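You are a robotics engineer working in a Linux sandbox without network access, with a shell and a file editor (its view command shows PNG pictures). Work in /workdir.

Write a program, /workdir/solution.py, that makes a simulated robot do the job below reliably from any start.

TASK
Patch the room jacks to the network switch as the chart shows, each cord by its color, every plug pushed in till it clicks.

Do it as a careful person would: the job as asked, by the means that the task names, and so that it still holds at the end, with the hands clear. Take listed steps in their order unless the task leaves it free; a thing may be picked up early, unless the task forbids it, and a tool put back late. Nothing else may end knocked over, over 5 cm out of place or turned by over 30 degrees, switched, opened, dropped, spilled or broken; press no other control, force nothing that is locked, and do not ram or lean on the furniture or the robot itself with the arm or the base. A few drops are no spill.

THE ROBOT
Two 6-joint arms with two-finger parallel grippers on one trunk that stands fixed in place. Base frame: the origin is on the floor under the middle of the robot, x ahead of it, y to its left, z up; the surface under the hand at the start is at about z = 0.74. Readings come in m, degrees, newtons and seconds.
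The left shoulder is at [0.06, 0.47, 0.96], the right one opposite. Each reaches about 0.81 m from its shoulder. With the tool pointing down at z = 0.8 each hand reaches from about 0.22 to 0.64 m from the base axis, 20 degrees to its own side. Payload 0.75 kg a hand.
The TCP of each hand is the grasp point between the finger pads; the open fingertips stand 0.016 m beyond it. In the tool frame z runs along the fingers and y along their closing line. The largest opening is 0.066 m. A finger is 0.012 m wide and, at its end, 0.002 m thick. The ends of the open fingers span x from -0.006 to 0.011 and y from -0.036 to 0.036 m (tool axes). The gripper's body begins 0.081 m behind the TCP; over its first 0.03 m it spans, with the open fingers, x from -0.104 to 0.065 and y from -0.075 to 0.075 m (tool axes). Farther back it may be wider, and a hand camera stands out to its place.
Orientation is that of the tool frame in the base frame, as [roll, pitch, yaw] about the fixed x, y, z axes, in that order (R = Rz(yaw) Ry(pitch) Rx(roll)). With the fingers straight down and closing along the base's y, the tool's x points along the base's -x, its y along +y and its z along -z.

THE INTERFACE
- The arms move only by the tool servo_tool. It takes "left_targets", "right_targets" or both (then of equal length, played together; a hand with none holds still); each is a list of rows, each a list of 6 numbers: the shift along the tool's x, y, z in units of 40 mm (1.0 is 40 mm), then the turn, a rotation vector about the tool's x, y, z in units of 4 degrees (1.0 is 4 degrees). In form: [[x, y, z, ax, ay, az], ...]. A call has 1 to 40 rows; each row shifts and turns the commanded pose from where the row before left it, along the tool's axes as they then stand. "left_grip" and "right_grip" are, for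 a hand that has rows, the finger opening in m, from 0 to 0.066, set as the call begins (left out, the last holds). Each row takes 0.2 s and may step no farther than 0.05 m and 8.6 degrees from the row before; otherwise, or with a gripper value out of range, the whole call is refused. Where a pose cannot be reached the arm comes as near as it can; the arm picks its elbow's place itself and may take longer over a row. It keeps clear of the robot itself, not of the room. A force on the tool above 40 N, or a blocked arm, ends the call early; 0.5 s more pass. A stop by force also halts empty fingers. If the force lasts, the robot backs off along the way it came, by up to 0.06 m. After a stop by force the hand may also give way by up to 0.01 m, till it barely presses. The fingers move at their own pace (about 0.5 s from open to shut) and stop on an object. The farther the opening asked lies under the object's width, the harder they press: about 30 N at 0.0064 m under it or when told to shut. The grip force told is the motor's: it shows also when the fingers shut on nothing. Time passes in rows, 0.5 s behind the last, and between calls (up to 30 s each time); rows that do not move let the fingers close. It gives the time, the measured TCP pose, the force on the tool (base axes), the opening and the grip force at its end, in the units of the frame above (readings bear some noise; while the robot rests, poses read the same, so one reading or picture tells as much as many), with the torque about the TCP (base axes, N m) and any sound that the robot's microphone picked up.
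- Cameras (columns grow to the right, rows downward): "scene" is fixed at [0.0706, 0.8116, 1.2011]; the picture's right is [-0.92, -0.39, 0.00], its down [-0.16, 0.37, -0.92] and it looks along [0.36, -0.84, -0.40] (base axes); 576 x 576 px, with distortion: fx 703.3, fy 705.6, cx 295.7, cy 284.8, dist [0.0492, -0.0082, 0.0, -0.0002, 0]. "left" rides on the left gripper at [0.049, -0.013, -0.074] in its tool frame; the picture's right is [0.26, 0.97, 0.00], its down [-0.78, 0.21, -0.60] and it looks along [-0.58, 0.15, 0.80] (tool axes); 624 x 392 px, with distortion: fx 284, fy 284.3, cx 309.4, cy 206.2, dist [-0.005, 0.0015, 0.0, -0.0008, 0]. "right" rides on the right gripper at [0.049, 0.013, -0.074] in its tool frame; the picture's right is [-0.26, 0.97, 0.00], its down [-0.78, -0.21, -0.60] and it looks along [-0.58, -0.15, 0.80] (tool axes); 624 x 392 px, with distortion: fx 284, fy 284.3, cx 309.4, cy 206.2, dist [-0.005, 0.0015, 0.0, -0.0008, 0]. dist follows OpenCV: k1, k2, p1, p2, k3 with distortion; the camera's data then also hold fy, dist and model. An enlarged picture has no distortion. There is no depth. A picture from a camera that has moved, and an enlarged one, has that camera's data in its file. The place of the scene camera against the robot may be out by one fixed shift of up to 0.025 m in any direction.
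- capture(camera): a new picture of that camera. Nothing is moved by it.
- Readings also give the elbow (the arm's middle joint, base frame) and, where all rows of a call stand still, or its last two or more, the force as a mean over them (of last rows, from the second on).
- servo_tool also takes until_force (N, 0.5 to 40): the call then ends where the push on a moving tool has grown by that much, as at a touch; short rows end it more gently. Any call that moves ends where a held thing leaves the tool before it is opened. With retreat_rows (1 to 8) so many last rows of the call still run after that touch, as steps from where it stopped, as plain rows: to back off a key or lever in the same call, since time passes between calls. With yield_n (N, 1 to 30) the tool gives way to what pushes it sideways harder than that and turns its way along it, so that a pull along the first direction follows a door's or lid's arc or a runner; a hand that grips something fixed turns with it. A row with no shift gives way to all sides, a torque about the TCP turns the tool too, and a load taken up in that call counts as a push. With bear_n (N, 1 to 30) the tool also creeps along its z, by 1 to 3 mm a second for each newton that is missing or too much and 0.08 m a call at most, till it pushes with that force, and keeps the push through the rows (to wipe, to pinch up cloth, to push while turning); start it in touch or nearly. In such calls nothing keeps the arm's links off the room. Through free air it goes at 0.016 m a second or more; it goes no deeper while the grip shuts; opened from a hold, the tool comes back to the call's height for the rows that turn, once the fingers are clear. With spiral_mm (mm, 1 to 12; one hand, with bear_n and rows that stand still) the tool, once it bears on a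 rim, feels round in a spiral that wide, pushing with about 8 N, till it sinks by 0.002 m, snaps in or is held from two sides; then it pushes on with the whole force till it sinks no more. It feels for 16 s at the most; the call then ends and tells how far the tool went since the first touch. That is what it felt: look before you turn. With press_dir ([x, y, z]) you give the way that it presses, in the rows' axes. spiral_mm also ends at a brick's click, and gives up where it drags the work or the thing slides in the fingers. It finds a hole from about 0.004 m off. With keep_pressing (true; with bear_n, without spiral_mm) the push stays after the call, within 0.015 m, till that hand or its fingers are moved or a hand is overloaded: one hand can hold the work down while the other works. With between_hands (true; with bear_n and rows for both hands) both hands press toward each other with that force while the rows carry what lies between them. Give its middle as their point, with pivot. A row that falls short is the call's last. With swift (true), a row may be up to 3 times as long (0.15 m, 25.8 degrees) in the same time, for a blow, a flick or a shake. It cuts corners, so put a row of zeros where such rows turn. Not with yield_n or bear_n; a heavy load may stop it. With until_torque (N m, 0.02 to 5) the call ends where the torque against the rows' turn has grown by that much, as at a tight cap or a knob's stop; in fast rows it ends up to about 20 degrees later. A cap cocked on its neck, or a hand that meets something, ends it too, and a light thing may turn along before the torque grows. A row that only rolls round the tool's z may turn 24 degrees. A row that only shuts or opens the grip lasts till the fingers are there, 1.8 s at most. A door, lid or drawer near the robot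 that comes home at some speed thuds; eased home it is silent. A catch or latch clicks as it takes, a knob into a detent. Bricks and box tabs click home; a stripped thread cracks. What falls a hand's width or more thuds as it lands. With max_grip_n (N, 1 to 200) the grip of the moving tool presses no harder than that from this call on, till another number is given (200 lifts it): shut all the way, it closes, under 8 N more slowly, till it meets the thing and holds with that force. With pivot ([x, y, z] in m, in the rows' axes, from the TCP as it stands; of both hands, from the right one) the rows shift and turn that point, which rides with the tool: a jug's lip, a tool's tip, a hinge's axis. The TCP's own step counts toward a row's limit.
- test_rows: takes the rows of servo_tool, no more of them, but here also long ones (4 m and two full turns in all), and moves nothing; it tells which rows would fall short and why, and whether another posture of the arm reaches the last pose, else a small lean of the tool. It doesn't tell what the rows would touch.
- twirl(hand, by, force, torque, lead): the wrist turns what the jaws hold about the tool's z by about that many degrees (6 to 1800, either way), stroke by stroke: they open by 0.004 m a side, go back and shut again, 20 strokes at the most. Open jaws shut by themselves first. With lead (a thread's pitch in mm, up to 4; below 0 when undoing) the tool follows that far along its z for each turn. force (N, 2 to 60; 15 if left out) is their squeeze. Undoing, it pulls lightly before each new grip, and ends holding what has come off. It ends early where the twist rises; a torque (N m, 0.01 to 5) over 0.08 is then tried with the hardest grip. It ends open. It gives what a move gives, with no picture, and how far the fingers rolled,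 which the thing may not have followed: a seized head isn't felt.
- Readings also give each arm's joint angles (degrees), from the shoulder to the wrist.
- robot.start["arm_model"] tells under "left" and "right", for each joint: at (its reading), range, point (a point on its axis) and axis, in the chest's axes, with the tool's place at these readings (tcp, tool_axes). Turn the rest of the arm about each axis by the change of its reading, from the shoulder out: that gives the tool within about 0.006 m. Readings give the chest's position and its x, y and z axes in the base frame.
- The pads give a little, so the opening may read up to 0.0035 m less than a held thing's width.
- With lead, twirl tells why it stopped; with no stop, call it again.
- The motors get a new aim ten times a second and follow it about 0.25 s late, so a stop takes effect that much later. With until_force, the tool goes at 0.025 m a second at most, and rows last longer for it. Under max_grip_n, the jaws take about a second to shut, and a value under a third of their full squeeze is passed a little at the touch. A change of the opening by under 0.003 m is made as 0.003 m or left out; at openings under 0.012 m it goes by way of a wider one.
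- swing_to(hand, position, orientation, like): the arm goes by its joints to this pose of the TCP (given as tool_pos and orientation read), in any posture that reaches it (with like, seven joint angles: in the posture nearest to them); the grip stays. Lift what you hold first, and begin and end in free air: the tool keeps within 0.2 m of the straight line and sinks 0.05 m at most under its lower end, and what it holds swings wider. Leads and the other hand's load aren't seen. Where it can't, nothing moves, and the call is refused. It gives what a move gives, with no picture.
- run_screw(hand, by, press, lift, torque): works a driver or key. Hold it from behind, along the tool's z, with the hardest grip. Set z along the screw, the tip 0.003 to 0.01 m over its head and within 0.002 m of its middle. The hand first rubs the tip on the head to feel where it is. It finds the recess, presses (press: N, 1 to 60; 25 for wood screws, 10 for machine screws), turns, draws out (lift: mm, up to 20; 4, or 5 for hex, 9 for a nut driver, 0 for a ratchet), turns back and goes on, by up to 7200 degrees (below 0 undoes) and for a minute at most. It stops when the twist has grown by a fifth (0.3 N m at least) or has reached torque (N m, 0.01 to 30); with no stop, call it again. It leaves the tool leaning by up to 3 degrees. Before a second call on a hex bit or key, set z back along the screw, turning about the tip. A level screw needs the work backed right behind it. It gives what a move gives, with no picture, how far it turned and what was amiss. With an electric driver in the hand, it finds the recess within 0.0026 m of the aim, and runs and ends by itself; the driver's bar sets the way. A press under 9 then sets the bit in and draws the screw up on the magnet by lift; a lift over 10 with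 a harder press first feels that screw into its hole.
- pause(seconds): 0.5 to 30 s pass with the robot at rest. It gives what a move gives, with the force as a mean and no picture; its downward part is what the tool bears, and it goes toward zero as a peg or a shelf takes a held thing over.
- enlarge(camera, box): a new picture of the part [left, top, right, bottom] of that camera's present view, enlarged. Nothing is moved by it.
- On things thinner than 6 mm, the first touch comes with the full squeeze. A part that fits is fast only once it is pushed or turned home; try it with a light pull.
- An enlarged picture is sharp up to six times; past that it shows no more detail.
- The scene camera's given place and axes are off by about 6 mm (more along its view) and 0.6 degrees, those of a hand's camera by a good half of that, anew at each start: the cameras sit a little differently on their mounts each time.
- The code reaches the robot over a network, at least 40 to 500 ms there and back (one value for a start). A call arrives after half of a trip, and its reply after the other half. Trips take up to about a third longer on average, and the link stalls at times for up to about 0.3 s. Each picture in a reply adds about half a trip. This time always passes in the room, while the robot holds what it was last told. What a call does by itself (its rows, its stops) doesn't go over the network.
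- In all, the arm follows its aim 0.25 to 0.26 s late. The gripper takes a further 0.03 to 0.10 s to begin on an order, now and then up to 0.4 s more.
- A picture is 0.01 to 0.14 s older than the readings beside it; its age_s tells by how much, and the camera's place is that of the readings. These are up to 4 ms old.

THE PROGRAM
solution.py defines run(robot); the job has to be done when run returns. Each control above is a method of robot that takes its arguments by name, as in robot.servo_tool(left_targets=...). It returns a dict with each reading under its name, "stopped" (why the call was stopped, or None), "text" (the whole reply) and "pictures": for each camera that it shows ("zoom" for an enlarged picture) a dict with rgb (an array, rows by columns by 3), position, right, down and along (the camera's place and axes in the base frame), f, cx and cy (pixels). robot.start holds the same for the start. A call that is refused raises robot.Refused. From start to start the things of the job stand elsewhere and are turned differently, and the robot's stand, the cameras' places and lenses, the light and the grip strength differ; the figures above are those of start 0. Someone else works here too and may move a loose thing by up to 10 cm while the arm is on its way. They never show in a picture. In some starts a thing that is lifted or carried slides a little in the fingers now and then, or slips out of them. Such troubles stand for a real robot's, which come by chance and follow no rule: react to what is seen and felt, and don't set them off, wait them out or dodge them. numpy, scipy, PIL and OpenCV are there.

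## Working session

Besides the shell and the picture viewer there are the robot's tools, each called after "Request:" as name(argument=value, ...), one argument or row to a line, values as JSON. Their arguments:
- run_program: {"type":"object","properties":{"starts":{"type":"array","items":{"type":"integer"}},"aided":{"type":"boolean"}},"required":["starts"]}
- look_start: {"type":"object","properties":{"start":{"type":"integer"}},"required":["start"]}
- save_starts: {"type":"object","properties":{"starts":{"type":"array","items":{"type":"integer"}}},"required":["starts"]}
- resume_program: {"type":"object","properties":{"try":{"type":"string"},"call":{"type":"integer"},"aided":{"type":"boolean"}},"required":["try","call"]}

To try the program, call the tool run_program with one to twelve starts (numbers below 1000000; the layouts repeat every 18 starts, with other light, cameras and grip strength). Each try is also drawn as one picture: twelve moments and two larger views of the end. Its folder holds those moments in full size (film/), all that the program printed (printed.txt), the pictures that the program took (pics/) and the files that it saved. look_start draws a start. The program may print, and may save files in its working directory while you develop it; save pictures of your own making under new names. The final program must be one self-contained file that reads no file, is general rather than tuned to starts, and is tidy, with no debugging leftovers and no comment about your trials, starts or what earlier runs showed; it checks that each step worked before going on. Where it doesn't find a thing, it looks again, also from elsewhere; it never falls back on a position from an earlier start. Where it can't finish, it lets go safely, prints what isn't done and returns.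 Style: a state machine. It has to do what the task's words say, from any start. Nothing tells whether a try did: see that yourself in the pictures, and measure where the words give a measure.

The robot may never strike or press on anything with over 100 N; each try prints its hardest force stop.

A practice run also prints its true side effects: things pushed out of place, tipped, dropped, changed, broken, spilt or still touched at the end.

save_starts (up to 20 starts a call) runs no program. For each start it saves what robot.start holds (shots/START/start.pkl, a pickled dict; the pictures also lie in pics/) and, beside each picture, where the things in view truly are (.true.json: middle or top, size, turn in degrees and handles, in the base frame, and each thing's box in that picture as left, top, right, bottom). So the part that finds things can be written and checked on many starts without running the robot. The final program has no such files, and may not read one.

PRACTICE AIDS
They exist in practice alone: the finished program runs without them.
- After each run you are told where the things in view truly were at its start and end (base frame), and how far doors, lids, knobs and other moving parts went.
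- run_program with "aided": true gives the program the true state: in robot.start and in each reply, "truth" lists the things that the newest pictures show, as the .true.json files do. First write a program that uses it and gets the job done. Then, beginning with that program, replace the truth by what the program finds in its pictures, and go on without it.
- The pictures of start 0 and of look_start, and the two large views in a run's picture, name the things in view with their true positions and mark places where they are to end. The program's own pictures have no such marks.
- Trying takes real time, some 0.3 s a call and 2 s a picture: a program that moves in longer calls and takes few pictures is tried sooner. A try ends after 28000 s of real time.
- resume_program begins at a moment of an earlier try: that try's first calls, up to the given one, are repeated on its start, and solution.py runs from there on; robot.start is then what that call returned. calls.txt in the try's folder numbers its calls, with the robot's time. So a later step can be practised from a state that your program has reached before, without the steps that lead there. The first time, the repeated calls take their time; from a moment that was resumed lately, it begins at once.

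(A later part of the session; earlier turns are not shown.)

```bash
cd /workdir && cat src/40_plan.py
```

```text
# ---------------------------------------------------------------- planning

# Sections of a finger (z, front x, back x, thickness) and the rest of the hand, in tool axes.
FINGER_SECTIONS = np.array([[-80, -20, 20, 42], [-45, -20, 20, 40], [-26, -16, 21, 33], [-18, -12, 18, 24],
                            [-7, -8, 15, 14], [16, 0, 10, 2.5]]) * MM
HAND_BODY = np.vstack([grid([-45, -10, 25], np.linspace(-80, 80, 5), [-81, -111]), grid([-104], [-25, 25], [-90, -111]),
                       grid([35, 65], [-35, 0, 35], [-62, -95]), grid([-25, 25], [-25, 25], [-140, -170, -200])]) * MM
TRUNK = (np.array([[-0.3, -0.7, 0], [0.168, 0.7, 0.842]]),
         np.array([[-0.3, 0.36, 0], [0.16, 0.7, 1.0]]), np.array([[-0.3, -0.7, 0], [0.16, -0.36, 1.0]]))
NEAREST_X = 0.245
SAFE_Z = 0.88
HOVER = 60 * MM
CARRY_Z = JACK_Z + 27 * MM
STANDOFF = 35 * MM
LEAST_MARGIN = 2.0
EASY_REACH = 0.52
TAUT = 0.8
MOST_SPIN = 74

# What the closed fingers may read with the boot, the cone or the cord between them; a raised cord is wedged in above the tips.
ON_BOOT, ON_CONE, ON_CORD = (10.3 * MM, 14.6 * MM), (3.5 * MM, 14.6 * MM), (-1 * MM, 6.5 * MM)

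# A plug's pose leaves out its roll. One that isn't sure has only been inferred from the run of so much of its cord.
Plug = namedtuple("Plug", "colour pose roll sure length", defaults=(0.0, True, CORD_LENGTH))
# tool and spot (what the fingers aim at) are poses in the plug's frame; held is the plug's pose in the tool frame.
# The grasp suits a plug with the given roll, and so many rolls evenly spaced around (0 for any). It rolls it on by the spin.
Grasp = namedtuple("Grasp", "tool held opening widths cost roll sides spin spot", defaults=(0, 0, 0, np.eye(4)))
# A plan with a resting place lays the plug down there; one without takes it into the jack.
Plan = namedtuple("Plan", "arm plug jack grasp resting cost")
# The fingers come down so far back and aside of the spot, and draw it back by the retreat before they lift it.
# With a parting height they come down shut, and open only at that height to part the cords that hang over the spot.
Way = namedtuple("Way", "back aside parting retreat")


def finger_skin():
    heights = np.concatenate([np.arange(16, -30, -4), np.arange(-34, -81, -9)]) * MM
    front, back, thickness = (np.interp(heights, FINGER_SECTIONS[:, 0], column) for column in FINGER_SECTIONS.T[1:])
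    return np.vstack([np.column_stack([front + share * (back - front), thickness, heights]) for share in np.linspace(0, 1, 4)])


FINGER_SKIN = finger_skin()


def hand_points(opening):
    return np.vstack([finger_points(FINGER_SKIN, side, opening) for side in (1, -1)] + [HAND_BODY])


def fingertips_at(tool, place):
    """The tool pose, shifted so that the middle between the fingers' ends is at the place."""
    return shifted(tool, place - apply(tool, BETWEEN_TIPS))


def touching(tool, opening):
    """The tool pose (frame of a lying plug), raised or lowered till the hand touches the table."""
    return shifted(tool, (0, 0, BOOT[0, 2] - apply(tool, hand_points(opening))[:, 2].min()))


def boot_grasp(pitch, roll=0, turn=0, opening=22 * MM, skew=0, sides=1):
    """A firm hold on the boot's flat sides. A hand that is rolled or skewed against the plug turns it as it shuts."""
    middle = np.array([-10 * MM, 0, 0])
    level = touching(fingertips_at(leaning(middle, turn, pitch), middle), opening)
    tool = touching(frame(middle, roll, 0, skew) @ frame(-middle) @ level, opening)
    cost = abs(pitch - 24) / 8 + (roll / 14.5) ** 2 + turn / 60 + abs(22 - opening / MM) / 2
    return Grasp(tool, inverse(level), opening, ON_BOOT, cost, roll, sides)


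def cone_pinch(roll, turn, spin=0):
    """A hold on the round cone, which stays as it lies however the hand leans aside."""
    def tool(lean, opening):
        pose = frame(roll=lean) @ leaning((0, 0, 0), turn)
        return touching(fingertips_at(pose, np.array([-33 * MM, 0, 0]) + 5 * MM * pose[:3, 2]), opening)

    cost = 4.5 + abs(roll + spin / 2) / 10 + turn / 180
    return Grasp(tool(roll, 16 * MM), inverse(tool(roll + spin, 7.5 * MM)), 16 * MM, ON_CONE, cost, spin=spin)


def cord_pinch(roll, pitch, turn):
    """A hold on a cord that lies on the table, in the frame of the spot that is pinched."""
    tool = fingertips_at(frame(roll=roll) @ leaning((0, 0, 0), turn, pitch), (0, 0, 0))
    cost = 7 + (roll / 14) ** 2 + abs(pitch) / 20 + turn / 180
    return Grasp(touching(tool, 16 * MM), inverse(touching(tool, 4 * MM)), 16 * MM, ON_CORD, cost)


def mismatch(grasp, roll):
    """How badly a plug's roll suits the grasp; up to 1 the fingers turn it straight."""
    return abs(wrap((roll - grasp.roll) * grasp.sides)) / max(grasp.sides, 1) / 32


PITCHES = (18, 25, 32, 38)
PLAIN_GRASPS = [boot_grasp(pitch) for pitch in PITCHES]
INSERTING_GRASPS = (PLAIN_GRASPS
                    + [boot_grasp(pitch, roll, 0, 20 * MM) for pitch in PITCHES for roll in (0, 8, -8, 16, -16, 22, -22, 28, -28, 36, -36)]
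                    + [boot_grasp(pitch, 0, 0, (22 + abs(skew) / 3) * MM, skew) for pitch in PITCHES for skew in (12, -12, 24, -24)])
MOVING_GRASPS = ([boot_grasp(pitch, 0, turn, sides=4) for pitch in (0, 18, 32) for turn in (0, 180)]
                 + [boot_grasp(pitch, roll, turn, 20 * MM, sides=4) for pitch in (0, 18, 34) for roll in (13, -13, 26, -26) for turn in (0, 180)]
                 + [cone_pinch(roll, turn) for roll in (0, 15, -15, 24, -24, 32, -32, 40, -40) for turn in (0, 180)])
CORD_PINCHES = [cord_pinch(*angles) for angles in itertools.product((0, 16, -16), (0, 25, -20), (0, 180))]


def backed_off(tool, length):
    return tool @ frame((0, 0, -length))


def jack_pose(panel, jack):
    return panel @ frame((0, JACK_Y[jack], 0))


def plug_in(jack, depth, across=(0, 0)):
    """The pose of a plug whose tip is this deep in a jack of the given pose."""
    return jack @ frame((depth - NOSE[1, 0], *across))


def carrying_way(tool, held, end):
    """Tool poses that lift a held plug, carry it over what lies about and lower it at the end pose."""
    raised = [shifted(plug, (0, 0, CARRY_Z - plug[2, 3])) for plug in (levelled(tool @ held), end)]
    return [plug @ inverse(held) for plug in (*raised, end)]


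def peephole(arm, tool):
    """A pose high up from which the camera looks down the way that the fingers take to the tool pose."""
    upright = leaning((0, 0, 0), facing(tool), 10)
    for share in (1.0, 0.6, 0.3, 0.0):
        turn = to_vector(inverse(upright) @ tool @ frame(pitch=20)) * [0, 0, 0, share, share, share]
        pose = upright @ from_vector(turn)
        eye, sight = apply(pose, arm.mount[:3, 3]), apply(pose @ frame(pitch=-20), (0, 0, 1))
        pose[:3, 3] = apply(tool, BETWEEN_TIPS) + sight * (SAFE_Z + eye[2] - TABLE_Z) / sight[2] - eye
        if arm.margin([pose]) > 4:
            break
    return pose


def displaced(spot, back, aside=0.0):
    """A pose, moved back and aside over the table."""
    return shifted(spot, levelled(spot)[:3, :3] @ (-back, aside, min(back, 2.5 * MM)))


def lying(plug):
    """The pose of a plug, laid flat on the table."""
    level = levelled(plug)
    return shifted(level, (0, 0, LYING_Z - level[2, 3]))


def lies_flat(plug):
    return abs(pitch_of(plug)) < 1 and plug[2, 3] < LYING_Z + 1 * MM


def loose_plug(colour, seen):
    """A plug as it was seen. One that seems to lie nearly flat is taken to do so, and none reaches into the table."""
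    rise, pitch = levelled(seen)[2, 3] - LYING_Z, pitch_of(seen)
    if abs(pitch) < 7 and rise < 9 * MM:
        return Plug(colour, lying(seen), roll_of(seen))
    rise = max(rise, (25 * abs(np.sin(pitch * DEG)) - 2.5) * MM)
    return Plug(colour, shifted(turned(lying(seen), pitch=pitch), (0, 0, rise)), roll_of(seen))


def cheapest(plans):
    return min((plan for plan in plans if plan), key=lambda plan: plan.cost, default=None)


class Table:
    """What lies before the panel, and the moves that this leaves room for."""

    def __init__(self, arms, calibration):
        self.arms, self.calibration = arms, calibration
        self.plugs, self.filled, self.tried, self.top = [], {}, [], None
        # For each jack, where its plug lay last.
        self.places = {}

    @property
    def panel(self):
        return self.calibration.panel

    def others(self, plug):
        return [other for other in self.plugs if other is not plug]

    def at_jack(self, jack, depth):
        return plug_in(jack_pose(self.panel, jack), depth)

    def seated(self, colour):
        """The poses of the plugs of this colour that are in their jacks."""
        return [self.at_jack(jack, SEATED_DEPTH) for jack, each in self.filled.items() if each == colour]

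    def unseen(self, colour):
        return 2 - len(self.seated(colour)) - sum(plug.colour == colour for plug in self.plugs)

    def inferred(self, colour):
        """The plugs of this colour that haven't been seen, as far as their cord leads to them."""
        known, found = self.seated(colour) + [plug.pose for plug in self.plugs if plug.colour == colour] or [None], []
        for _ in range(self.unseen(colour)):
            end = self.top.far_end(colour, found[-1].pose if found else known[-1])
            if end:
                found.append(Plug(colour, end[0], sure=False, length=end[1]))
        return found

    # ---- costs

    def room(self, pose, grasp, filled):
        """How far the hand, and the plug that it draws out from the pose, stay from fixed things."""
        parts = [(hand_points(grasp.opening), (0, 12, 30, 60))]
        if grasp.widths != ON_CORD:
            parts.append((apply(grasp.held, grid(np.arange(-36, 13, 8), [-6, 6], [-6, 6]) * MM), (30, 45, 60)))
        points = [apply(backed_off(pose @ grasp.tool, length * MM), part) for part, lengths in parts for length in lengths]
        return self.clearance(np.vstack(points), filled)

    def clearance(self, points, filled):
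        local = apply(inverse(self.panel), points)
        boxes = [box_of(ROOM_JACKS), box_of(SWITCH_JACKS), PLATE]
        boxes += [PLUG_BODY + [SEATED_DEPTH - NOSE[1, 0], JACK_Y[jack], 0] for jack in filled]
        return min(min(distance_to_box(local, box).min() for box in boxes),
                   min(distance_to_box(points, box).min() for box in TRUNK))

    def hindrance(self, plug, grasp, others, filled):
        """A cost for how awkward it is to take the plug so; None where it can't be done."""
        pose, askew = plug.pose, mismatch(grasp, plug.roll)
        room = self.room(pose, grasp, filled) if askew <= 1 and (plug.sure or grasp.widths == ON_CORD) else -1
        if room < (-2 * MM if grasp.widths == ON_CONE else 1.5 * MM):
            return None
        tool = pose @ grasp.tool
        if apply(tool, HAND_BODY)[:, 2].min() < TABLE_Z + 8 * MM:
            return None
        fingers = apply(tool, hand_points(grasp.opening))
        tips = apply(tool, grid([0, 5, 10], [-1, 1], [16]) * [MM, grasp.opening / 2 + 1.2 * MM, MM])
        cost = grasp.cost + (3 + 3 * (abs(plug.roll) > 15)) * askew ** 2 + max(0, 6 - room / MM) + 2 * self.top.clutter(tips)
        for other in others:
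            if distance(other.pose, tool) < 0.1:
                gaps = [min(distance_to_box(points, part).min() for part in (NOSE, BOOT, CONE))
                        for points in (apply(inverse(other.pose), fingers), apply(inverse(other.pose), tips) * [1, 1, 0])]
                cost += 0.6 * max(0, 1 - gaps[0] / MM) + 12 * ramp(gaps[1], 1.5 * MM, -1 * MM)
        return cost

    @staticmethod
    def strain(arm, tool, held, end):
        """A cost for how near its joints' ends the arm comes in a carry; None where it can't be done."""
        drawn = backed_off(tool, HOVER)
        way = [tool, drawn] + carrying_way(drawn, held, end)
        way.append(backed_off(way[-1], HOVER))
        if arm.margin(way) < LEAST_MARGIN:
            return None
        track = arm.track(arm.joints_for(tool), way[1:], 60 * MM)
        turn = wrap(np.diff([facing(arm.forward(joints)) for joints in track])).sum()
        margin = joint_margin(track)
        if margin < LEAST_MARGIN or abs(turn) > 185:
            return None
        return max(0, 10 - margin) / 3 + 30 * max(0, np.linalg.norm(arm.wrist(tool)) - EASY_REACH)

    def tries(self, plug):
        """The plans that have been tried with a plug that lay there."""
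        return [plan for plan in self.tried if plan.plug.colour == plug.colour and distance(plan.plug.pose, plug.pose) < 20 * MM]

    def doubt(self, arm, plug, grasp):
        """A cost for how much a grasp is like those that have been tried."""
        def alike(other):
            return np.linalg.norm(to_vector(inverse(other.tool) @ grasp.tool) / spread(15, 12)) < 1

        return sum((2 + 4 * alike(plan.grasp)) * (plan.arm is arm) + 4 * (plan.grasp.widths == grasp.widths) for plan in self.tries(plug))

    # ---- plans

    def pushers(self, jack, grasps):
        """The arms and grasps with which a plug can be pushed into the jack, as (cost, arm, grasp).
        A stretched arm pushes badly."""
        found = []
        for arm, grasp in itertools.product(self.arms, grasps):
            tool = self.at_jack(jack, SEATED_DEPTH + 5 * MM) @ inverse(grasp.held)
            reserve, reach = arm.margin([tool]), np.linalg.norm(arm.wrist(tool))
            if reserve > LEAST_MARGIN:
                tries = sum(plan.jack == jack and plan.arm is arm and np.allclose(plan.grasp.held, grasp.held) for plan in self.tried)
                found.append((max(0, 10 - reserve) / 2 + 90 * max(0, reach - EASY_REACH) + tries, arm, grasp))
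        return found

    def insertion(self, plug, others, jack, pushers):
        """The best plan to take a plug straight into its jack, or None."""
        options, best = [], None
        for cost, arm, grasp in pushers:
            tight = self.hindrance(plug, grasp, others, self.filled) if arm.margin([plug.pose @ grasp.tool]) > LEAST_MARGIN else None
            if tight is not None:
                options.append(Plan(arm, plug, jack, grasp, None, cost + tight + self.doubt(arm, plug, grasp)))
        for plan in sorted(options, key=lambda plan: plan.cost):
            if best and plan.cost >= best.cost:
                break
            strain = self.strain(plan.arm, plug.pose @ plan.grasp.tool, plan.grasp.held, self.at_jack(jack, -STANDOFF))
            if strain is not None:
                best = cheapest([best, plan._replace(cost=plan.cost + strain)])
        return best

    def vanity(self, plug, jack, places):
        """A cost for each place, for how near it is to those where this jack's plug was laid in vain."""
        vain = [plan.resting for plan in self.tried if plan.jack == jack and plan.resting is not None
                and distance(plan.plug.pose, plug.pose) > 20 * MM]
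        return sum((4 * ramp(np.linalg.norm(places - pose[:3, 3], axis=1), 0.12, 0.03) for pose in vain), 0 * places[:, 0])

    def resting_places(self, plug, jack):
        """Places on the table for a plug, as (cost, pose), the nearer and clearer ones first. It should lie clear of the panel
< truncated lines 296-297 >
...-0.28, 0.281, 0.02), [LYING_Z - JACK_Z])
        local = local[apply(self.panel, local)[:, 0] > NEAREST_X]
        places, loose = apply(self.panel, local), not self.seated(plug.colour)
        costs = (12 * np.linalg.norm(places - plug.pose[:3, 3], axis=1) + 80 * np.maximum(0, local[:, 0] + 0.115)
                 + 10 * np.linalg.norm(places - self.at_jack(jack, -0.1)[:3, 3], axis=1)
                 + 30 * loose * np.maximum(0, 0.03 - apply(inverse(plug.pose), places)[:, 0]) + self.vanity(plug, jack, places))
        footprint = np.vstack([grid(np.arange(-42, 19, 4), np.arange(-9, 10, 3), [0]), grid([-16, -12, -8, -4], [-15, -12, 12, 15], [0])]) * MM
        before, options = heading(plug.pose), []
        for yaw in before - np.copysign(1, before) * np.arange(-50 * (abs(before) < 60), abs(before) + 55, 25):
            clutter = self.top.clutter(places[:, None] + apply(frame(yaw=yaw), footprint))
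            trail = 0.12 * np.cos(yaw * DEG) - local[:, 0]
            extra = 40 * clutter + (abs(yaw - before) / 50) ** 2 + (60 if loose else 20) * np.maximum(0, trail + 0.06 - TABLE_DEPTH)
            options += [(cost, frame(place, yaw=yaw)) for cost, place in zip(costs + extra, places)]
        return sorted(options, key=lambda option: option[0])

    def slack(self, plug, grasp, resting):
        """Whether the cord is long enough for the resting place, without pulling at its other plug."""
        spot = resting @ inverse(grasp.held)
        return all(distance(spot, anchor) < 0.65 * (plug.length - distance(spot, resting)) for anchor in self.seated(plug.colour))

    def can_lay(self, arm, grasp, resting):
        """Whether the arm reaches the resting place, with the hand over the table and room to open it."""
        tool = resting @ inverse(grasp.held)
        return (apply(inverse(self.panel), tool[:3, 3])[0] > 20 * MM - TABLE_DEPTH and arm.margin([tool]) > 5
                and self.room(resting, grasp._replace(tool=inverse(grasp.held), opening=36 * MM), self.filled) > 4 * MM)

    def pull(self, plug, jack, holds):
        """The best plan to haul in a cord that hangs from its jack over the table's edge, or None:
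        it is pulled along the panel till it is nearly taut."""
        options = []
        for anchor, (extra, arm, grasp) in itertools.product(self.seated(plug.colour), holds):
            root, span = apply(lying(anchor), (CONE[0, 0], 0, 0)), TAUT * (plug.length - distance(grasp.spot, np.eye(4)))
            for yaw in np.outer((1, -1), np.arange(75, 131, 6)).ravel():
                spot = frame(root, yaw=heading(self.panel) + yaw) @ frame((span, 0, 0))
                x, y, _ = apply(inverse(self.panel), spot[:3, 3])
                resting = lying(spot @ inverse(grasp.spot))
                if x < -60 * MM and abs(y) < 0.3 and spot[0, 3] > NEAREST_X:
                    cost = extra - 25 * x + 10 * abs(y - JACK_Y[jack]) + self.vanity(plug, jack, resting[None, :3, 3]).sum()
                    options.append(Plan(arm, plug, jack, grasp, resting, cost))
        for plan in sorted(options, key=lambda plan: plan.cost):
            if (self.can_lay(plan.arm, plan.grasp, plan.resting)
                    and self.strain(plan.arm, plug.pose @ plan.grasp.tool, plan.grasp.held, plan.resting) is not None):
                return plan
        return None

    def next_step(self, plug, others, jack, pushers):
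        """The best plan for a plug that has been laid down, or None: into its jack, or else to be rolled where it lies."""
        if not plug.roll:
            return self.insertion(plug, others, jack, pushers)
        return cheapest(Plan(arm, plug, jack, grasp, plug.pose, cost + abs(plug.roll) / 9)
                        for cost, arm, grasp in self.holds(plug, others, self.rolling_pinches(plug, jack)) if self.can_lay(arm, grasp, plug.pose))

    def relay(self, plug, jack, holds):
        """The best plan to lay a plug where the next step can be taken, or None.
        The holds are (cost, arm, grasp), the best first."""
        pushers, best, weighed = self.pushers(jack, PLAIN_GRASPS), None, 0
        for cost, resting in self.resting_places(plug, jack) * bool(holds and pushers):
            if weighed == 60 or (best and cost + holds[0][0] + min(each[0] for each in pushers) + 1.5 > best.cost):
                break
            if not any(arm.margin([resting @ grasp.tool]) > 8 for _, arm, grasp in pushers):
                continue
            able = ((extra, arm, grasp) for extra, arm, grasp in holds if self.slack(plug, grasp, resting) and self.can_lay(arm, grasp, resting))
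            for extra, arm, grasp in itertools.islice(able, 3):
                strain = self.strain(arm, plug.pose @ grasp.tool, grasp.held, resting)
                if strain is not None:
                    laid = Plug(plug.colour, resting, wrap(90 * round((plug.roll + grasp.spin) / 90)))
                    onward = self.next_step(laid, self.others(plug), jack, pushers)
                    best = cheapest([best, onward and Plan(arm, plug, jack, grasp, resting, cost + extra + strain + onward.cost)])
                    weighed += bool(onward)
                    break
        return best

    def tail_pinches(self, plug):
        """Grasps of the cord behind a plug, where no other cord lies near."""
        surroundings, grasps = grid(np.arange(-12, 13, 3), np.arange(-12, 13, 3), [0]) * MM, []
        for pose, along in self.top.tail(plug.colour, plug.pose, self.seated(plug.colour), plug.length):
            spot = inverse(plug.pose) @ pose
            cost = (along / (25 * MM) + (along / (70 * MM)) ** 2 + 30 * self.top.clutter(apply(pose, surroundings), plug.colour)
                    + 8 * ramp(apply(inverse(self.panel), pose[:3, 3])[0] + TABLE_DEPTH, 40 * MM, 0))
            grasps += [pinch._replace(tool=spot @ pinch.tool, held=pinch.held @ inverse(pose) @ lying(plug.pose), cost=pinch.cost + cost, spot=spot)
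                       for pinch in CORD_PINCHES]
        return grasps

    def rolling_pinches(self, plug, jack):
        """Grasps that roll a plug upright the shorter way, or the other way round where its twisted cord has rolled it back."""
        def effort(way):
            return (-way * plug.roll) % 360 + 100 * sum(plan.jack == jack and plan.grasp.spin * way > 0
                                                        and abs(wrap(plan.plug.roll - plug.roll)) < 40 for plan in self.tried)

        way = min((1, -1), key=effort)
        spin = way * min(MOST_SPIN, (-way * plug.roll) % 360)
        return [cone_pinch(lean - spin / 2, turn, spin) for lean in (0, 7, -7) for turn in (0, 180)]

    def holds(self, plug, others, grasps):
        """The best of these ways to take hold of a plug only to move it, as (cost, arm, grasp)."""
        holds = []
        for grasp in grasps:
            tight, tool = self.hindrance(plug, grasp, others, self.filled), plug.pose @ grasp.tool
            for arm in self.arms * (tight is not None):
                margin = arm.margin([tool, backed_off(tool, HOVER)])
                if margin > LEAST_MARGIN:
                    holds.append((tight + max(0, 10 - margin) / 3 + self.doubt(arm, plug, grasp), arm, grasp))
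        return sorted(holds, key=lambda hold: hold[0])[:14]

    def remedy(self, plug, jack):
        """The best plan for a plug that can't well be taken into its jack as it lies, or None."""
        holds = self.holds(plug, self.others(plug), MOVING_GRASPS + self.tail_pinches(plug))
        if plug.sure:
            rolling = self.holds(plug, self.others(plug), self.rolling_pinches(plug, jack)) if abs(plug.roll) > 25 else []
            return cheapest(self.relay(plug, jack, each) for each in (holds, rolling))
        hanging = apply(inverse(self.panel), plug.pose[:3, 3])[0] < 50 * MM - TABLE_DEPTH
        first, second = (self.pull, self.relay) if hanging else (self.relay, self.pull)
        return first(plug, jack, holds) or second(plug, jack, holds)

    def way_in(self, plan, view, spot):
        """The Way to the spot that is to be gripped, from a peephole view of it; None if cords are in the way everywhere.
        Cords that lie across the spot are passed from behind, and plugged ones that hang along it are parted."""
        arm, grasp, tool = plan.arm, plan.grasp, inverse(plan.grasp.spot) @ plan.grasp.tool
        cords, foreign = view.cords(COLOURS), view.cords(set(COLOURS) - {plan.plug.colour})
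        along, heights = np.linspace(-2, 12, 8) * MM, np.array([16, 4]) * MM
        parting = (BOOT[1, 2] + 1.5 * MM - apply(tool, BETWEEN_TIPS)[2]) / -tool[2, 2]
        ends = grid(along, np.outer([-1, 1], grasp.opening / 2 + np.array([0, 2.5]) * MM).ravel(), heights)
        gap = grid(along, np.linspace(-0.5, 0.5, 9) * grasp.opening, heights)
        shut = grid(along, np.linspace(-4, 4, 5) * MM, TIP_FRONT[2] - parting - np.arange(0, 37, 12) * MM)

        def share(image, pose, points):
            return sample(image, view.project(apply(inverse(arm.pose) @ pose, points))).mean()

        def free_to(back, aside):
            pose = displaced(spot, back, aside)
            return (self.room(pose, grasp._replace(tool=tool), self.filled) > 3 * MM
                    and arm.margin([pose @ tool, backed_off(pose @ tool, HOVER)]) > LEAST_MARGIN)

        def in_the_way(way):
            landed = displaced(spot, way.back, way.aside) @ tool
            if way.parting:
                return 2 * share(foreign, landed, shut) + 0.3 * share(foreign, landed, shut * [1, 2, 1])
            return share(cords, landed, ends) + 3 * share(foreign, landed, gap)

        tries, ways = len(self.tries(plan.plug)), []
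        farthest = 0 if grasp.widths == ON_CORD else 60 * MM + apply(tool, BETWEEN_TIPS)[0]
        may_part = tries > 2 or any(colour != plan.plug.colour for colour in self.filled.values())
        for aside in np.arange(-28, 29, 4) * MM if may_part else [0]:
            backs = [0] * (not aside) + list(itertools.takewhile(lambda back: free_to(back, aside), np.arange(0 if aside else 6, 43, 6) * MM))
            ways += [Way(back, aside, height, backs[-1]) for back in backs if back <= farthest
                     for height in [0] * (not aside) + [parting] * may_part]
        way = min(ways, key=lambda way: in_the_way(way) + 2.5 * way.back + 0.04 * (way.back > 0) + 4 * abs(way.aside) + 0.1 * (way.parting > 0))
        covered = share(foreign, spot, grid(np.arange(-24, 15, 2), [-4, 4], [6]) * MM) > 0.04
        note("  way in", (np.array(way) / MM).round(), round(float(in_the_way(way)), 2), "plain", round(float(min(in_the_way(w) for w in ways if not w.parting)), 2), covered)  #D
        snap("way", view, [(apply(inverse(arm.pose) @ displaced(spot, way.back, way.aside) @ tool, shut if way.parting else ends), (255, 255, 255))])  #D
        if in_the_way(way) > 0.12 + 0.1 * max(0, tries - 4):
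            return None
        return way if covered or way.back or way.parting or grasp.widths == ON_CORD else way._replace(retreat=0)

    def shadow(self, plug, jack):
        """How much harder the other plugs are to take once this jack is filled."""
        def cost(other, filled):
            costs = [self.hindrance(other, grasp, self.others(other), filled) for grasp in INSERTING_GRASPS[::3] + MOVING_GRASPS
                     if max(arm.margin([other.pose @ grasp.tool]) for arm in self.arms) > LEAST_MARGIN]
            return min([each for each in costs if each is not None], default=60)

        beneath = [other for other in self.others(plug) if distance(other.pose, self.at_jack(jack, 0)) < 0.14]
        return sum(cost(other, [*self.filled, jack]) - cost(other, self.filled) for other in beneath)

    def pairs(self, colour, jacks):
        """The loose plugs of a colour, each with the jack that leaves the cord uncrossed.
        That only shows while the cord lies as it was found; later each plug is told by its place."""
        plugs, known = [plug for plug in self.plugs if plug.colour == colour], all(jack in self.places for jack in jacks)

        def misfit(plug, jack):
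            side = next((apply(inverse(plug.pose), other.pose[:3, 3])[1] for other in plugs if other is not plug), heading(plug.pose))
            return distance(plug.pose, self.places[jack]) if known else side if jack == min(jacks) else -side

        pairs = min((list(zip(plugs, order)) for order in itertools.permutations(jacks)), key=lambda pairs: sum(misfit(*pair) for pair in pairs))
        self.places.update((jack, plug.pose) for plug, jack in pairs)
        return pairs

    def burdened(self):
        """The colours of the cords on which another loose cord lies, to be dragged along with them."""
        covers = {plug.colour: self.top.covers(plug.colour, plug.pose) for plug in self.plugs}
        note("  covers", {c: (np.array(list(v.values())) / MM).round().tolist() for c, v in covers.items()})  #D
        return {lower for lower, upper in itertools.permutations(covers, 2)
                if not self.seated(upper) and covers[lower][upper] > covers[upper][lower] + 4 * MM}

    def delay(self, plug, jack, jacks, burdened):
        """How well this step can wait. Plugs near the panel go before plugged cords hang over them, and upper cords before
        lower ones. A cord's first plug is the one that turns away from the second as it turns to the panel."""
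        before_panel = -apply(inverse(self.panel), plug.pose[:3, 3])[0]
        delay = 60 * before_panel + self.shadow(plug, jack)
        if self.tried and self.tried[-1].jack == jack and not self.tries(plug):
            delay -= 15
        if len(jacks) == 1:
            return delay + (25 if burdened else -8 * (before_panel < 0.14))
        return delay + 4 * burdened + 20 * (jack != (max(jacks) if heading(plug.pose) > 0 else min(jacks)))

    def next_plan(self, chart):
        """The step to take next, or None if no plug can be reached."""
        steps, best, burdened = [], None, self.burdened()
        for colour, ends in chart.items():
            jacks = [jack for jack in ends if jack not in self.filled]
            steps += [(self.delay(plug, jack, jacks, colour in burdened), plug, jack) for plug, jack in self.pairs(colour, jacks)]
        for delay, plug, jack in sorted(steps, key=lambda step: step[0]):
            if best and delay >= best.cost:
                break
            plan = self.insertion(plug, self.others(plug), jack, self.pushers(jack, INSERTING_GRASPS))
            if not plan or plan.cost > 12:
                relay = self.remedy(plug, jack)
                plan = cheapest([plan, relay and relay._replace(cost=relay.cost + 3)])
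            best = cheapest([best, plan and plan._replace(cost=delay + max(0, plan.cost - 8) / 3)])
            note("   option", plug.colour, rpy(inverse(self.panel) @ plug.pose)[[0, 1, 5]], jack, round(delay, 1), plan and (round(plan.cost, 1), plan.resting is not None))  #D
        return best
```

```bash
cd /workdir && sed -n 1,310p src/50_job.py
```

```text
# ---------------------------------------------------------------- the job

CHART_LOOKOUTS = ((0, -6), (0, 4), (0, -16), (0, 14), (0, -26), (0.12, -15), (0.12, -30))
JACK_LOOKOUTS = ((6, 5), (6, 13), (13, 8), (-2, 8))
SEARCH_RADII = np.array([2.0, 2.0, 2.6, 1.5, 3.0]) * MM
PUSHING_FORCES = (8, 12, 16, 20, 24, 28)
PULLING_FORCES = (8, 14, 20, 26)
# Tool places (x, z in the panel's frame) and pitches that pan the camera over the table from one point.
SURVEY_LOOKOUTS = ((-0.151, 0.217, 20), (-0.167, 0.2, 5), (-0.186, 0.189, -10))
MOST_PLANS, MOST_SETBACKS = 150, 80


class Job:
    """The state machine. Each state does one step, checks it and returns the next state."""

    def __init__(self, robot):
        self.robot = robot
        self.arms = [Arm(robot, name) for name in ("left", "right")]
        self.calibration = self.table = self.chart = self.plan = self.way = None
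        self.labels = {}
        # The spot that is being gripped (base frame), the plug in the fingers (tool frame) and its jack (base frame).
        self.seen = self.held = self.jack = None
        self.entries = self.plans = self.setbacks = 0
        self.snagged = False

    def run(self):
        """Whatever goes wrong in a state, a refused call too, is a setback to recover from."""
        state = self.find_panel
        while state:
            note("STATE", state.__name__)  #D
            try:
                state = state()
            except Exception as setback:
                note("SETBACK", state.__name__, setback, "" if isinstance(setback, Setback) else "CRASH " + _tb.format_exc())  #D
                self.setbacks += 1
                self.snagged = isinstance(setback, Snag)
                state = self.recover if self.setbacks < MOST_SETBACKS + 4 else None
        self.report()

    def report(self):
        if not self.chart:
            print("Not done: the panel was not found or its chart could not be read.")
            return
        missing = [f"{colour} in jack {jack + 1} from the left"
                   for colour, jacks in self.chart.items() for jack in jacks if jack not in self.table.filled]
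        print("Not done: " + ", ".join(missing) if missing else "All plugs are in.")

    @property
    def panel(self):
        return self.calibration.panel

    @property
    def empty_jacks(self):
        return [jack for jack in ALL_JACKS if jack not in self.table.filled]

    @property
    def nearest_first(self):
        return sorted(self.arms, key=lambda arm: arm is not self.arm)

    # ---- moving

    @staticmethod
    def go(arm, goal, grip=None):
        """Takes the hand to the goal, above everything that stands on the table."""
        ends = [shifted(pose, (0, 0, max(0, SAFE_Z - pose[2, 3]))) for pose in (arm.pose, goal)]
        if distance(arm.pose, ends[0]) > 12 * MM:
            arm.travel(ends[0])
        arm.travel(ends[1], goal, grip=grip)

    def park(self, arm):
        goal = leaning((0.30, 0.45 * arm.side, 1.02))
        if distance(arm.pose, goal) > 30 * MM:
            self.go(arm, goal)

    def bring(self, arm, goal):
        """Only one hand is before the panel at a time."""
        for other in self.arms:
            if other is not arm:
                self.park(other)
        self.arm = arm
        self.go(arm, goal, WIDE_OPEN)

    def lookout(self, arm, place, yaw=0, pitch=0):
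        """A tool pose given in the panel's frame, drawn toward the arm's side till it is in easy reach."""
        poses = [self.panel @ leaning(np.add(place, (0, arm.side * aside, 0)), yaw, pitch) for aside in np.arange(0, 0.3, 0.02)]
        return next((pose for pose in poses if arm.margin([pose]) > 8 and np.linalg.norm(arm.wrist(pose)) < 0.555), poses[-1])

    @property
    def spot(self):
        """The pose of the spot that is being gripped, without its roll."""
        return self.seen @ frame(roll=-roll_of(self.seen))

    def tool_at_spot(self, above=0, back=0, aside=0):
        """The tool pose of the grasp, or one so far above it along the fingers, and back and aside over the table."""
        grasp = self.plan.grasp
        return backed_off(displaced(self.spot, back, aside) @ inverse(grasp.spot) @ grasp.tool, above)

    def tool_at_jack(self, depth, across=(0, 0), pitch=-2.0, yaw=0.0):
        """The tool pose that has the plug's tip this deep in the jack, tilted about the part that is inside.
        A plug that dips its nose jams, so it is held a little nose up."""
        inside = frame((max(depth, 0) / 2, 0, 0))
        return plug_in(self.jack @ inside @ frame(pitch=pitch, yaw=yaw) @ inverse(inside), depth, across) @ inverse(self.held)

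    def depth_read(self):
        return apply(inverse(self.jack) @ self.arm.pose @ self.held, (NOSE[1, 0], 0, 0))[0]

    def check_hold(self):
        if not self.plan.grasp.widths[0] < self.arm.opening < self.plan.grasp.widths[1]:
            raise Setback("the fingers don't hold the plug")

    def wiggle(self, force):
        """Pushes the plug in with the force, or pulls it out, while rocking it so that it doesn't jam."""
        depth, phases = min(self.depth_read() + np.sign(force) * MM, SEATED_DEPTH), np.arange(1, 17) / 16 * 2 * np.pi
        sideways = 4 * ramp(phases, 2 * np.pi, 1.6 * np.pi)
        self.arm.press([self.tool_at_jack(depth, pitch=3.5 * (np.sin(phase) - 1), yaw=2 * np.sin(2 * phase)) for phase in phases],
                       [self.jack[:3, :3] @ (force, side * np.cos(3 * phase), side * np.sin(3 * phase)) for side, phase in zip(sideways, phases)])
        show_tip(self, f"{force} N")  #D

    def back_out(self):
        """Draws the plug out of its jack. Tells whether it came out."""
        arm = self.arm
        arm.relax()
        for force in PULLING_FORCES:
            if self.depth_read() > 3 * MM:
                self.wiggle(-force)
        arm.relax()
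        if self.depth_read() > 6 * MM:
            return False
        arm.travel(shifted(arm.pose, -max(0, self.depth_read() + 15 * MM) * self.jack[:3, 0]), step=5 * MM, free=False)
        return True

    def put_down(self, held, resting):
        """Lays the plug on the table and lets it go."""
        arm = self.arm
        arm.travel(*carrying_way(arm.pose, held, shifted(resting, (0, 0, 3 * MM))), step=15 * MM, free=False)
        self.table.places[self.plan.jack] = resting
        self.let_go()

    def let_go(self):
        """Opens the fingers and, only once they are open, draws them back."""
        arm = self.arm
        opening = max(22 * MM, min(arm.opening + 6 * MM, 28 * MM))
        for _ in range(3):
            arm.grip(opening)
            if arm.opening > opening - 4 * MM:
                break
        self.held = None
        arm.travel(backed_off(arm.pose, 50 * MM), step=12 * MM)

    # ---- looking

    def sight_panel(self, view, wide=14 * MM):
        """Finds the panel near where it is expected, and calibrates the arm by it. Gives its pose (tool frame) or None."""
        arm = self.arm
        pose = inverse(arm.pose) @ self.panel
        steps = np.arange(-wide, wide + 0.1 * MM, 0.75 * MM)
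        pose = best_shift(view, jack_edges(view, self.empty_jacks, 2 * MM), pose, grid([-8 * MM, 0, 8 * MM], steps, steps))
        pose, share, count = fit_pose([view], lambda view, _: panel_outline(view, self.empty_jacks), pose, spread(15, 3), (2, 1.2, 0.6, 0.3))
        note("  panel", arm.name, round(share, 2), count)  #D
        if share < 0.6 or count < 35:
            snap("nopanel", view, [(apply(pose, np.vstack([e.points for e in panel_outline(view, self.empty_jacks)])), (0, 0, 255))])  #D
            return None
        self.learn_panel(view, pose, count)
        return pose

    def learn_panel(self, view, pose, count):
        """The face's few edges tell its pitch poorly, and its other angles only where several jacks show."""
        turn = 0.7 if count > 150 else 2.0
        self.calibration.learn_panel(self.arm, pose, middle_in_sight(view, pose), spread(1.5, (turn, 6, turn)))

    def still_lying(self, view, plug):
        """Whether the view shows the plug where it lay before."""
        pose = inverse(self.arm.pose) @ plug.pose @ frame(roll=plug.roll)
        return shift_onto_plug(view, plug.colour, pose, 4 * MM)[1] > 0.75

    def loose_plugs(self, view, colour, known):
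        """The plugs of a colour that the view shows lying on the table, beside those that are known."""
        arm, tool, found = self.arm, self.arm.pose, []
        seated = [view.project(apply(inverse(tool) @ self.table.at_jack(jack, SEATED_DEPTH), BOOT.mean(0))) for jack in self.table.filled]
        for place in boot_places(view, tool, colour, apply(self.panel, (-0.15, 0, 0))[:2], (0.15, 0.42)):
            pixel = view.project(apply(inverse(tool), place))
            if (any(np.linalg.norm(pixel - other) < 12 for other in seated)
                    or any(np.linalg.norm(place - apply(plug.pose, BOOT.mean(0))) < 12 * MM for plug in known + found)):
                continue
            flat = inverse(tool) @ frame(place - BOOT.mean(0))
            depth = 10 * MM / max(0.3, unit(apply(tool, view.mount[:3, 3]) - place)[2])
            rating, pose = match_plug(view, colour, flat, grid([0], [0], range(0, 360, 10)), 6 * MM, (-depth, 0, depth))[0]
            if rating < 0.45:
                continue
            close = arm.look_closely(apply(pose, corners([[-0.045, -0.02, -0.01], [0.025, 0.02, 0.01]]))).of_colour(colour)
            pose, share, rating = find_plug(close, tool, colour, pose, 4 * MM)
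            note("  plug", colour, rpy(inverse(self.panel) @ tool @ pose), round(share, 2), round(rating, 2))  #D
            snap("plug", close, [(plugpts(close, pose), (0, 255, 255))])  #D
            plug = loose_plug(colour, tool @ pose)
            if (rating > 0.45 and share > 0.5 and rating + share > 1.2
                    and all(distance(plug.pose, other.pose) > 12 * MM for other in known + found)
                    and all(distance(plug.pose, other) > 30 * MM for other in self.table.seated(colour))):
                found.append(plug)
                if not self.plans and lies_flat(plug.pose):
                    self.calibration.learn_height(arm, pose)
                    tool = arm.pose
            if len(found) == self.table.unseen(colour):
                break
        return found

    def spot_plugs(self, view, earlier):
        """Adds the plugs that the view shows to those on the table. Those that lie as they did earlier need no closer look."""
        table = self.table
        for colour in self.chart:
            own = view.of_colour(colour)
            for plug in earlier:
                known = [other for other in table.plugs if other.colour == colour]
                if (plug.colour == colour and table.unseen(colour) and self.still_lying(own, plug)
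                        and all(distance(plug.pose, other.pose) > 12 * MM for other in known)):
                    table.plugs.append(plug)
            if table.unseen(colour):
                table.plugs += self.loose_plugs(own, colour, [plug for plug in table.plugs if plug.colour == colour])

    def sight_plug(self, wide, afresh=False):
        """Measures the plug that is to be taken, if it lies within this distance of where it was last seen.
        Afresh, it may also be tilted otherwise. Tells whether it was seen."""
        arm, colour = self.arm, self.plan.plug.colour
        expected = inverse(arm.pose) @ self.seen
        view = arm.look_closely(apply(expected, corners(PLUG_BODY + np.array([[-1], [1]]) * (wide + 2 * MM)))).of_colour(colour)
        pose, share, rating = (find_plug(view, arm.pose, colour, expected, wide) if afresh
                               else refit_plug(view, colour, shift_onto_plug(view, colour, expected, wide)[0], pitch=1.5))
        note("  sight plug", rpy(inverse(expected) @ pose), round(share, 2), round(rating, 2), contact_contrast(view, pose))  #D
        snap("sight", view, [(plugpts(view, pose), (0, 255, 255))])  #D
        if rating < 0.45 or share < 0.45 or rating + share < 1.1 or distance(pose, expected) > (4 if afresh else 2) * wide + 2 * MM:
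            return False
        self.seen = arm.pose @ pose
        return True

    def sight_cord(self, wide):
        """Measures the spot of the cord that is to be pinched, as sight_plug does a plug."""
        arm, colour = self.arm, self.plan.plug.colour
        expected = inverse(arm.pose) @ self.seen
        view = arm.look_closely(apply(expected, grid([-1, 1], [-1, 1], [-0.2]) * (wide + 14 * MM))).of_colour(colour)
        pose, rating = match_cord(view, colour, expected, wide)
        note("  sight cord", rpy(inverse(expected) @ pose), round(rating, 2))  #D
        snap("cord", view, [(apply(pose, grid(np.arange(-11, 12, 2), [-2.3, 2.3], [-4]) * MM), (0, 255, 255))])  #D
        if rating > 0.4:
            self.seen = arm.pose @ pose
        return rating > 0.4

    def sight_spot(self, wide):
        return self.sight_cord(wide) if self.plan.grasp.widths == ON_CORD else self.sight_plug(wide)

    def view_held(self):
        """A close view of the plug in the fingers. Checks that no other cord is caught between them over it."""
        self.check_hold()
        held, half = self.held @ self.plan.grasp.spot, self.arm.opening / 2
        view = self.arm.look_closely(apply(held, np.array([[-41, -6, -7], [-41, 6, -7], [18, -10, 8], [18, 10, 8]]) * MM))
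        rows = apply(inverse(held), BETWEEN_TIPS)[0] + np.arange(-10, 7, 4) * MM
        top = view.project(apply(held, grid(rows, np.linspace(-0.8, 0.8, 11) * half, [half + 1.5 * MM])))
        covered = sample(view.cords(set(COLOURS) - {self.plan.plug.colour}), top).reshape(5, -1).mean(1)
        note("  covered", covered.round(2))  #D
        if covered.min() > 0.25:
            snap("caught", view)  #D
            raise Snag("another cord is caught in the fingers")
        return view

    def sight_held(self):
        """Measures how the plug sits between the fingers, and checks that it can be pushed in so."""
        arm, view = self.arm, self.view_held()
        pose, share = fit_held_plug(view, self.held)
        note("  held", rpy(inverse(self.plan.grasp.held) @ pose), round(share, 2), contact_contrast(view, pose))  #D
        snap("held", view, [(plugpts(view, pose), (0, 255, 255))])  #D
        gripped = apply(inverse(pose), BETWEEN_TIPS)
        if share < 0.5 or not -20 * MM < gripped[0] < -4 * MM or not -12 * MM < gripped[2] < 3 * MM:
            raise Setback("the plug sits badly in the fingers")
        if share > 0.7 and right_way_round(view, pose) is not pose:
            raise Setback("the plug is upside down")
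        tool = self.table.at_jack(self.plan.jack, SEATED_DEPTH) @ inverse(pose)
        if arm.margin([tool]) < 0.5 or self.table.clearance(apply(tool, hand_points(arm.opening)), self.table.filled) < 0.5 * MM:
            raise Setback("the hand has no room at the jack")
        self.held = pose

    def sight_jack(self, wide, deviations):
        """Measures where the jack is, if it lies within this distance of where it is expected. Tells whether it was seen."""
        arm, pose = self.arm, inverse(self.arm.pose) @ self.jack
        view = arm.look_closely(apply(pose, grid([0], [-1, 1], [-0.6, 1.1]) * (wide + 14 * MM)))
        view.hide(apply(self.held, corners(part)) for part in (NOSE, BOOT))
        seen, rating = match_jack(view, pose, wide)
        seen, share, count = fit_pose([view], jack_outline(self.plan.jack, self.empty_jacks), seen, deviations, (1.0, 0.6, 0.3, 0.3))
        note("  jack", rpy(inverse(pose) @ seen), round(rating, 2), round(share, 2), count)  #D
        snap("jack", view, [(apply(seen, np.vstack([e.points for e in jack_outline(self.plan.jack, self.empty_jacks)(view, seen)])), (0, 0, 255))])  #D
        if rating < 0.4 or share < 0.55 or count < 15:
            return False
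        seen = arm.pose @ seen
        self.jack = frame(seen[:3, 3], roll=np.arcsin(seen[2, 1]) / DEG, yaw=heading(seen))
        return True

    # ---- states

    def find_panel(self):
        for x, z, pitch in ((0.32, 0.92, 40), (0.28, 0.96, 30), (0.38, 0.90, 40)):
            for arm, y in itertools.product(self.arms, (0.15, 0.02, 0.32)):
                self.bring(arm, leaning((x, y * arm.side, z), 0, pitch))
                view = arm.look()
                seen = search_panel(view, arm.pose)
                if seen is not None:
                    self.calibration = Calibration(self.arms, arm.pose @ seen)
                    self.table = Table(self.arms, self.calibration)
                    self.learn_panel(view, seen, 0)
                    return self.calibrate
        return self.withdraw
```

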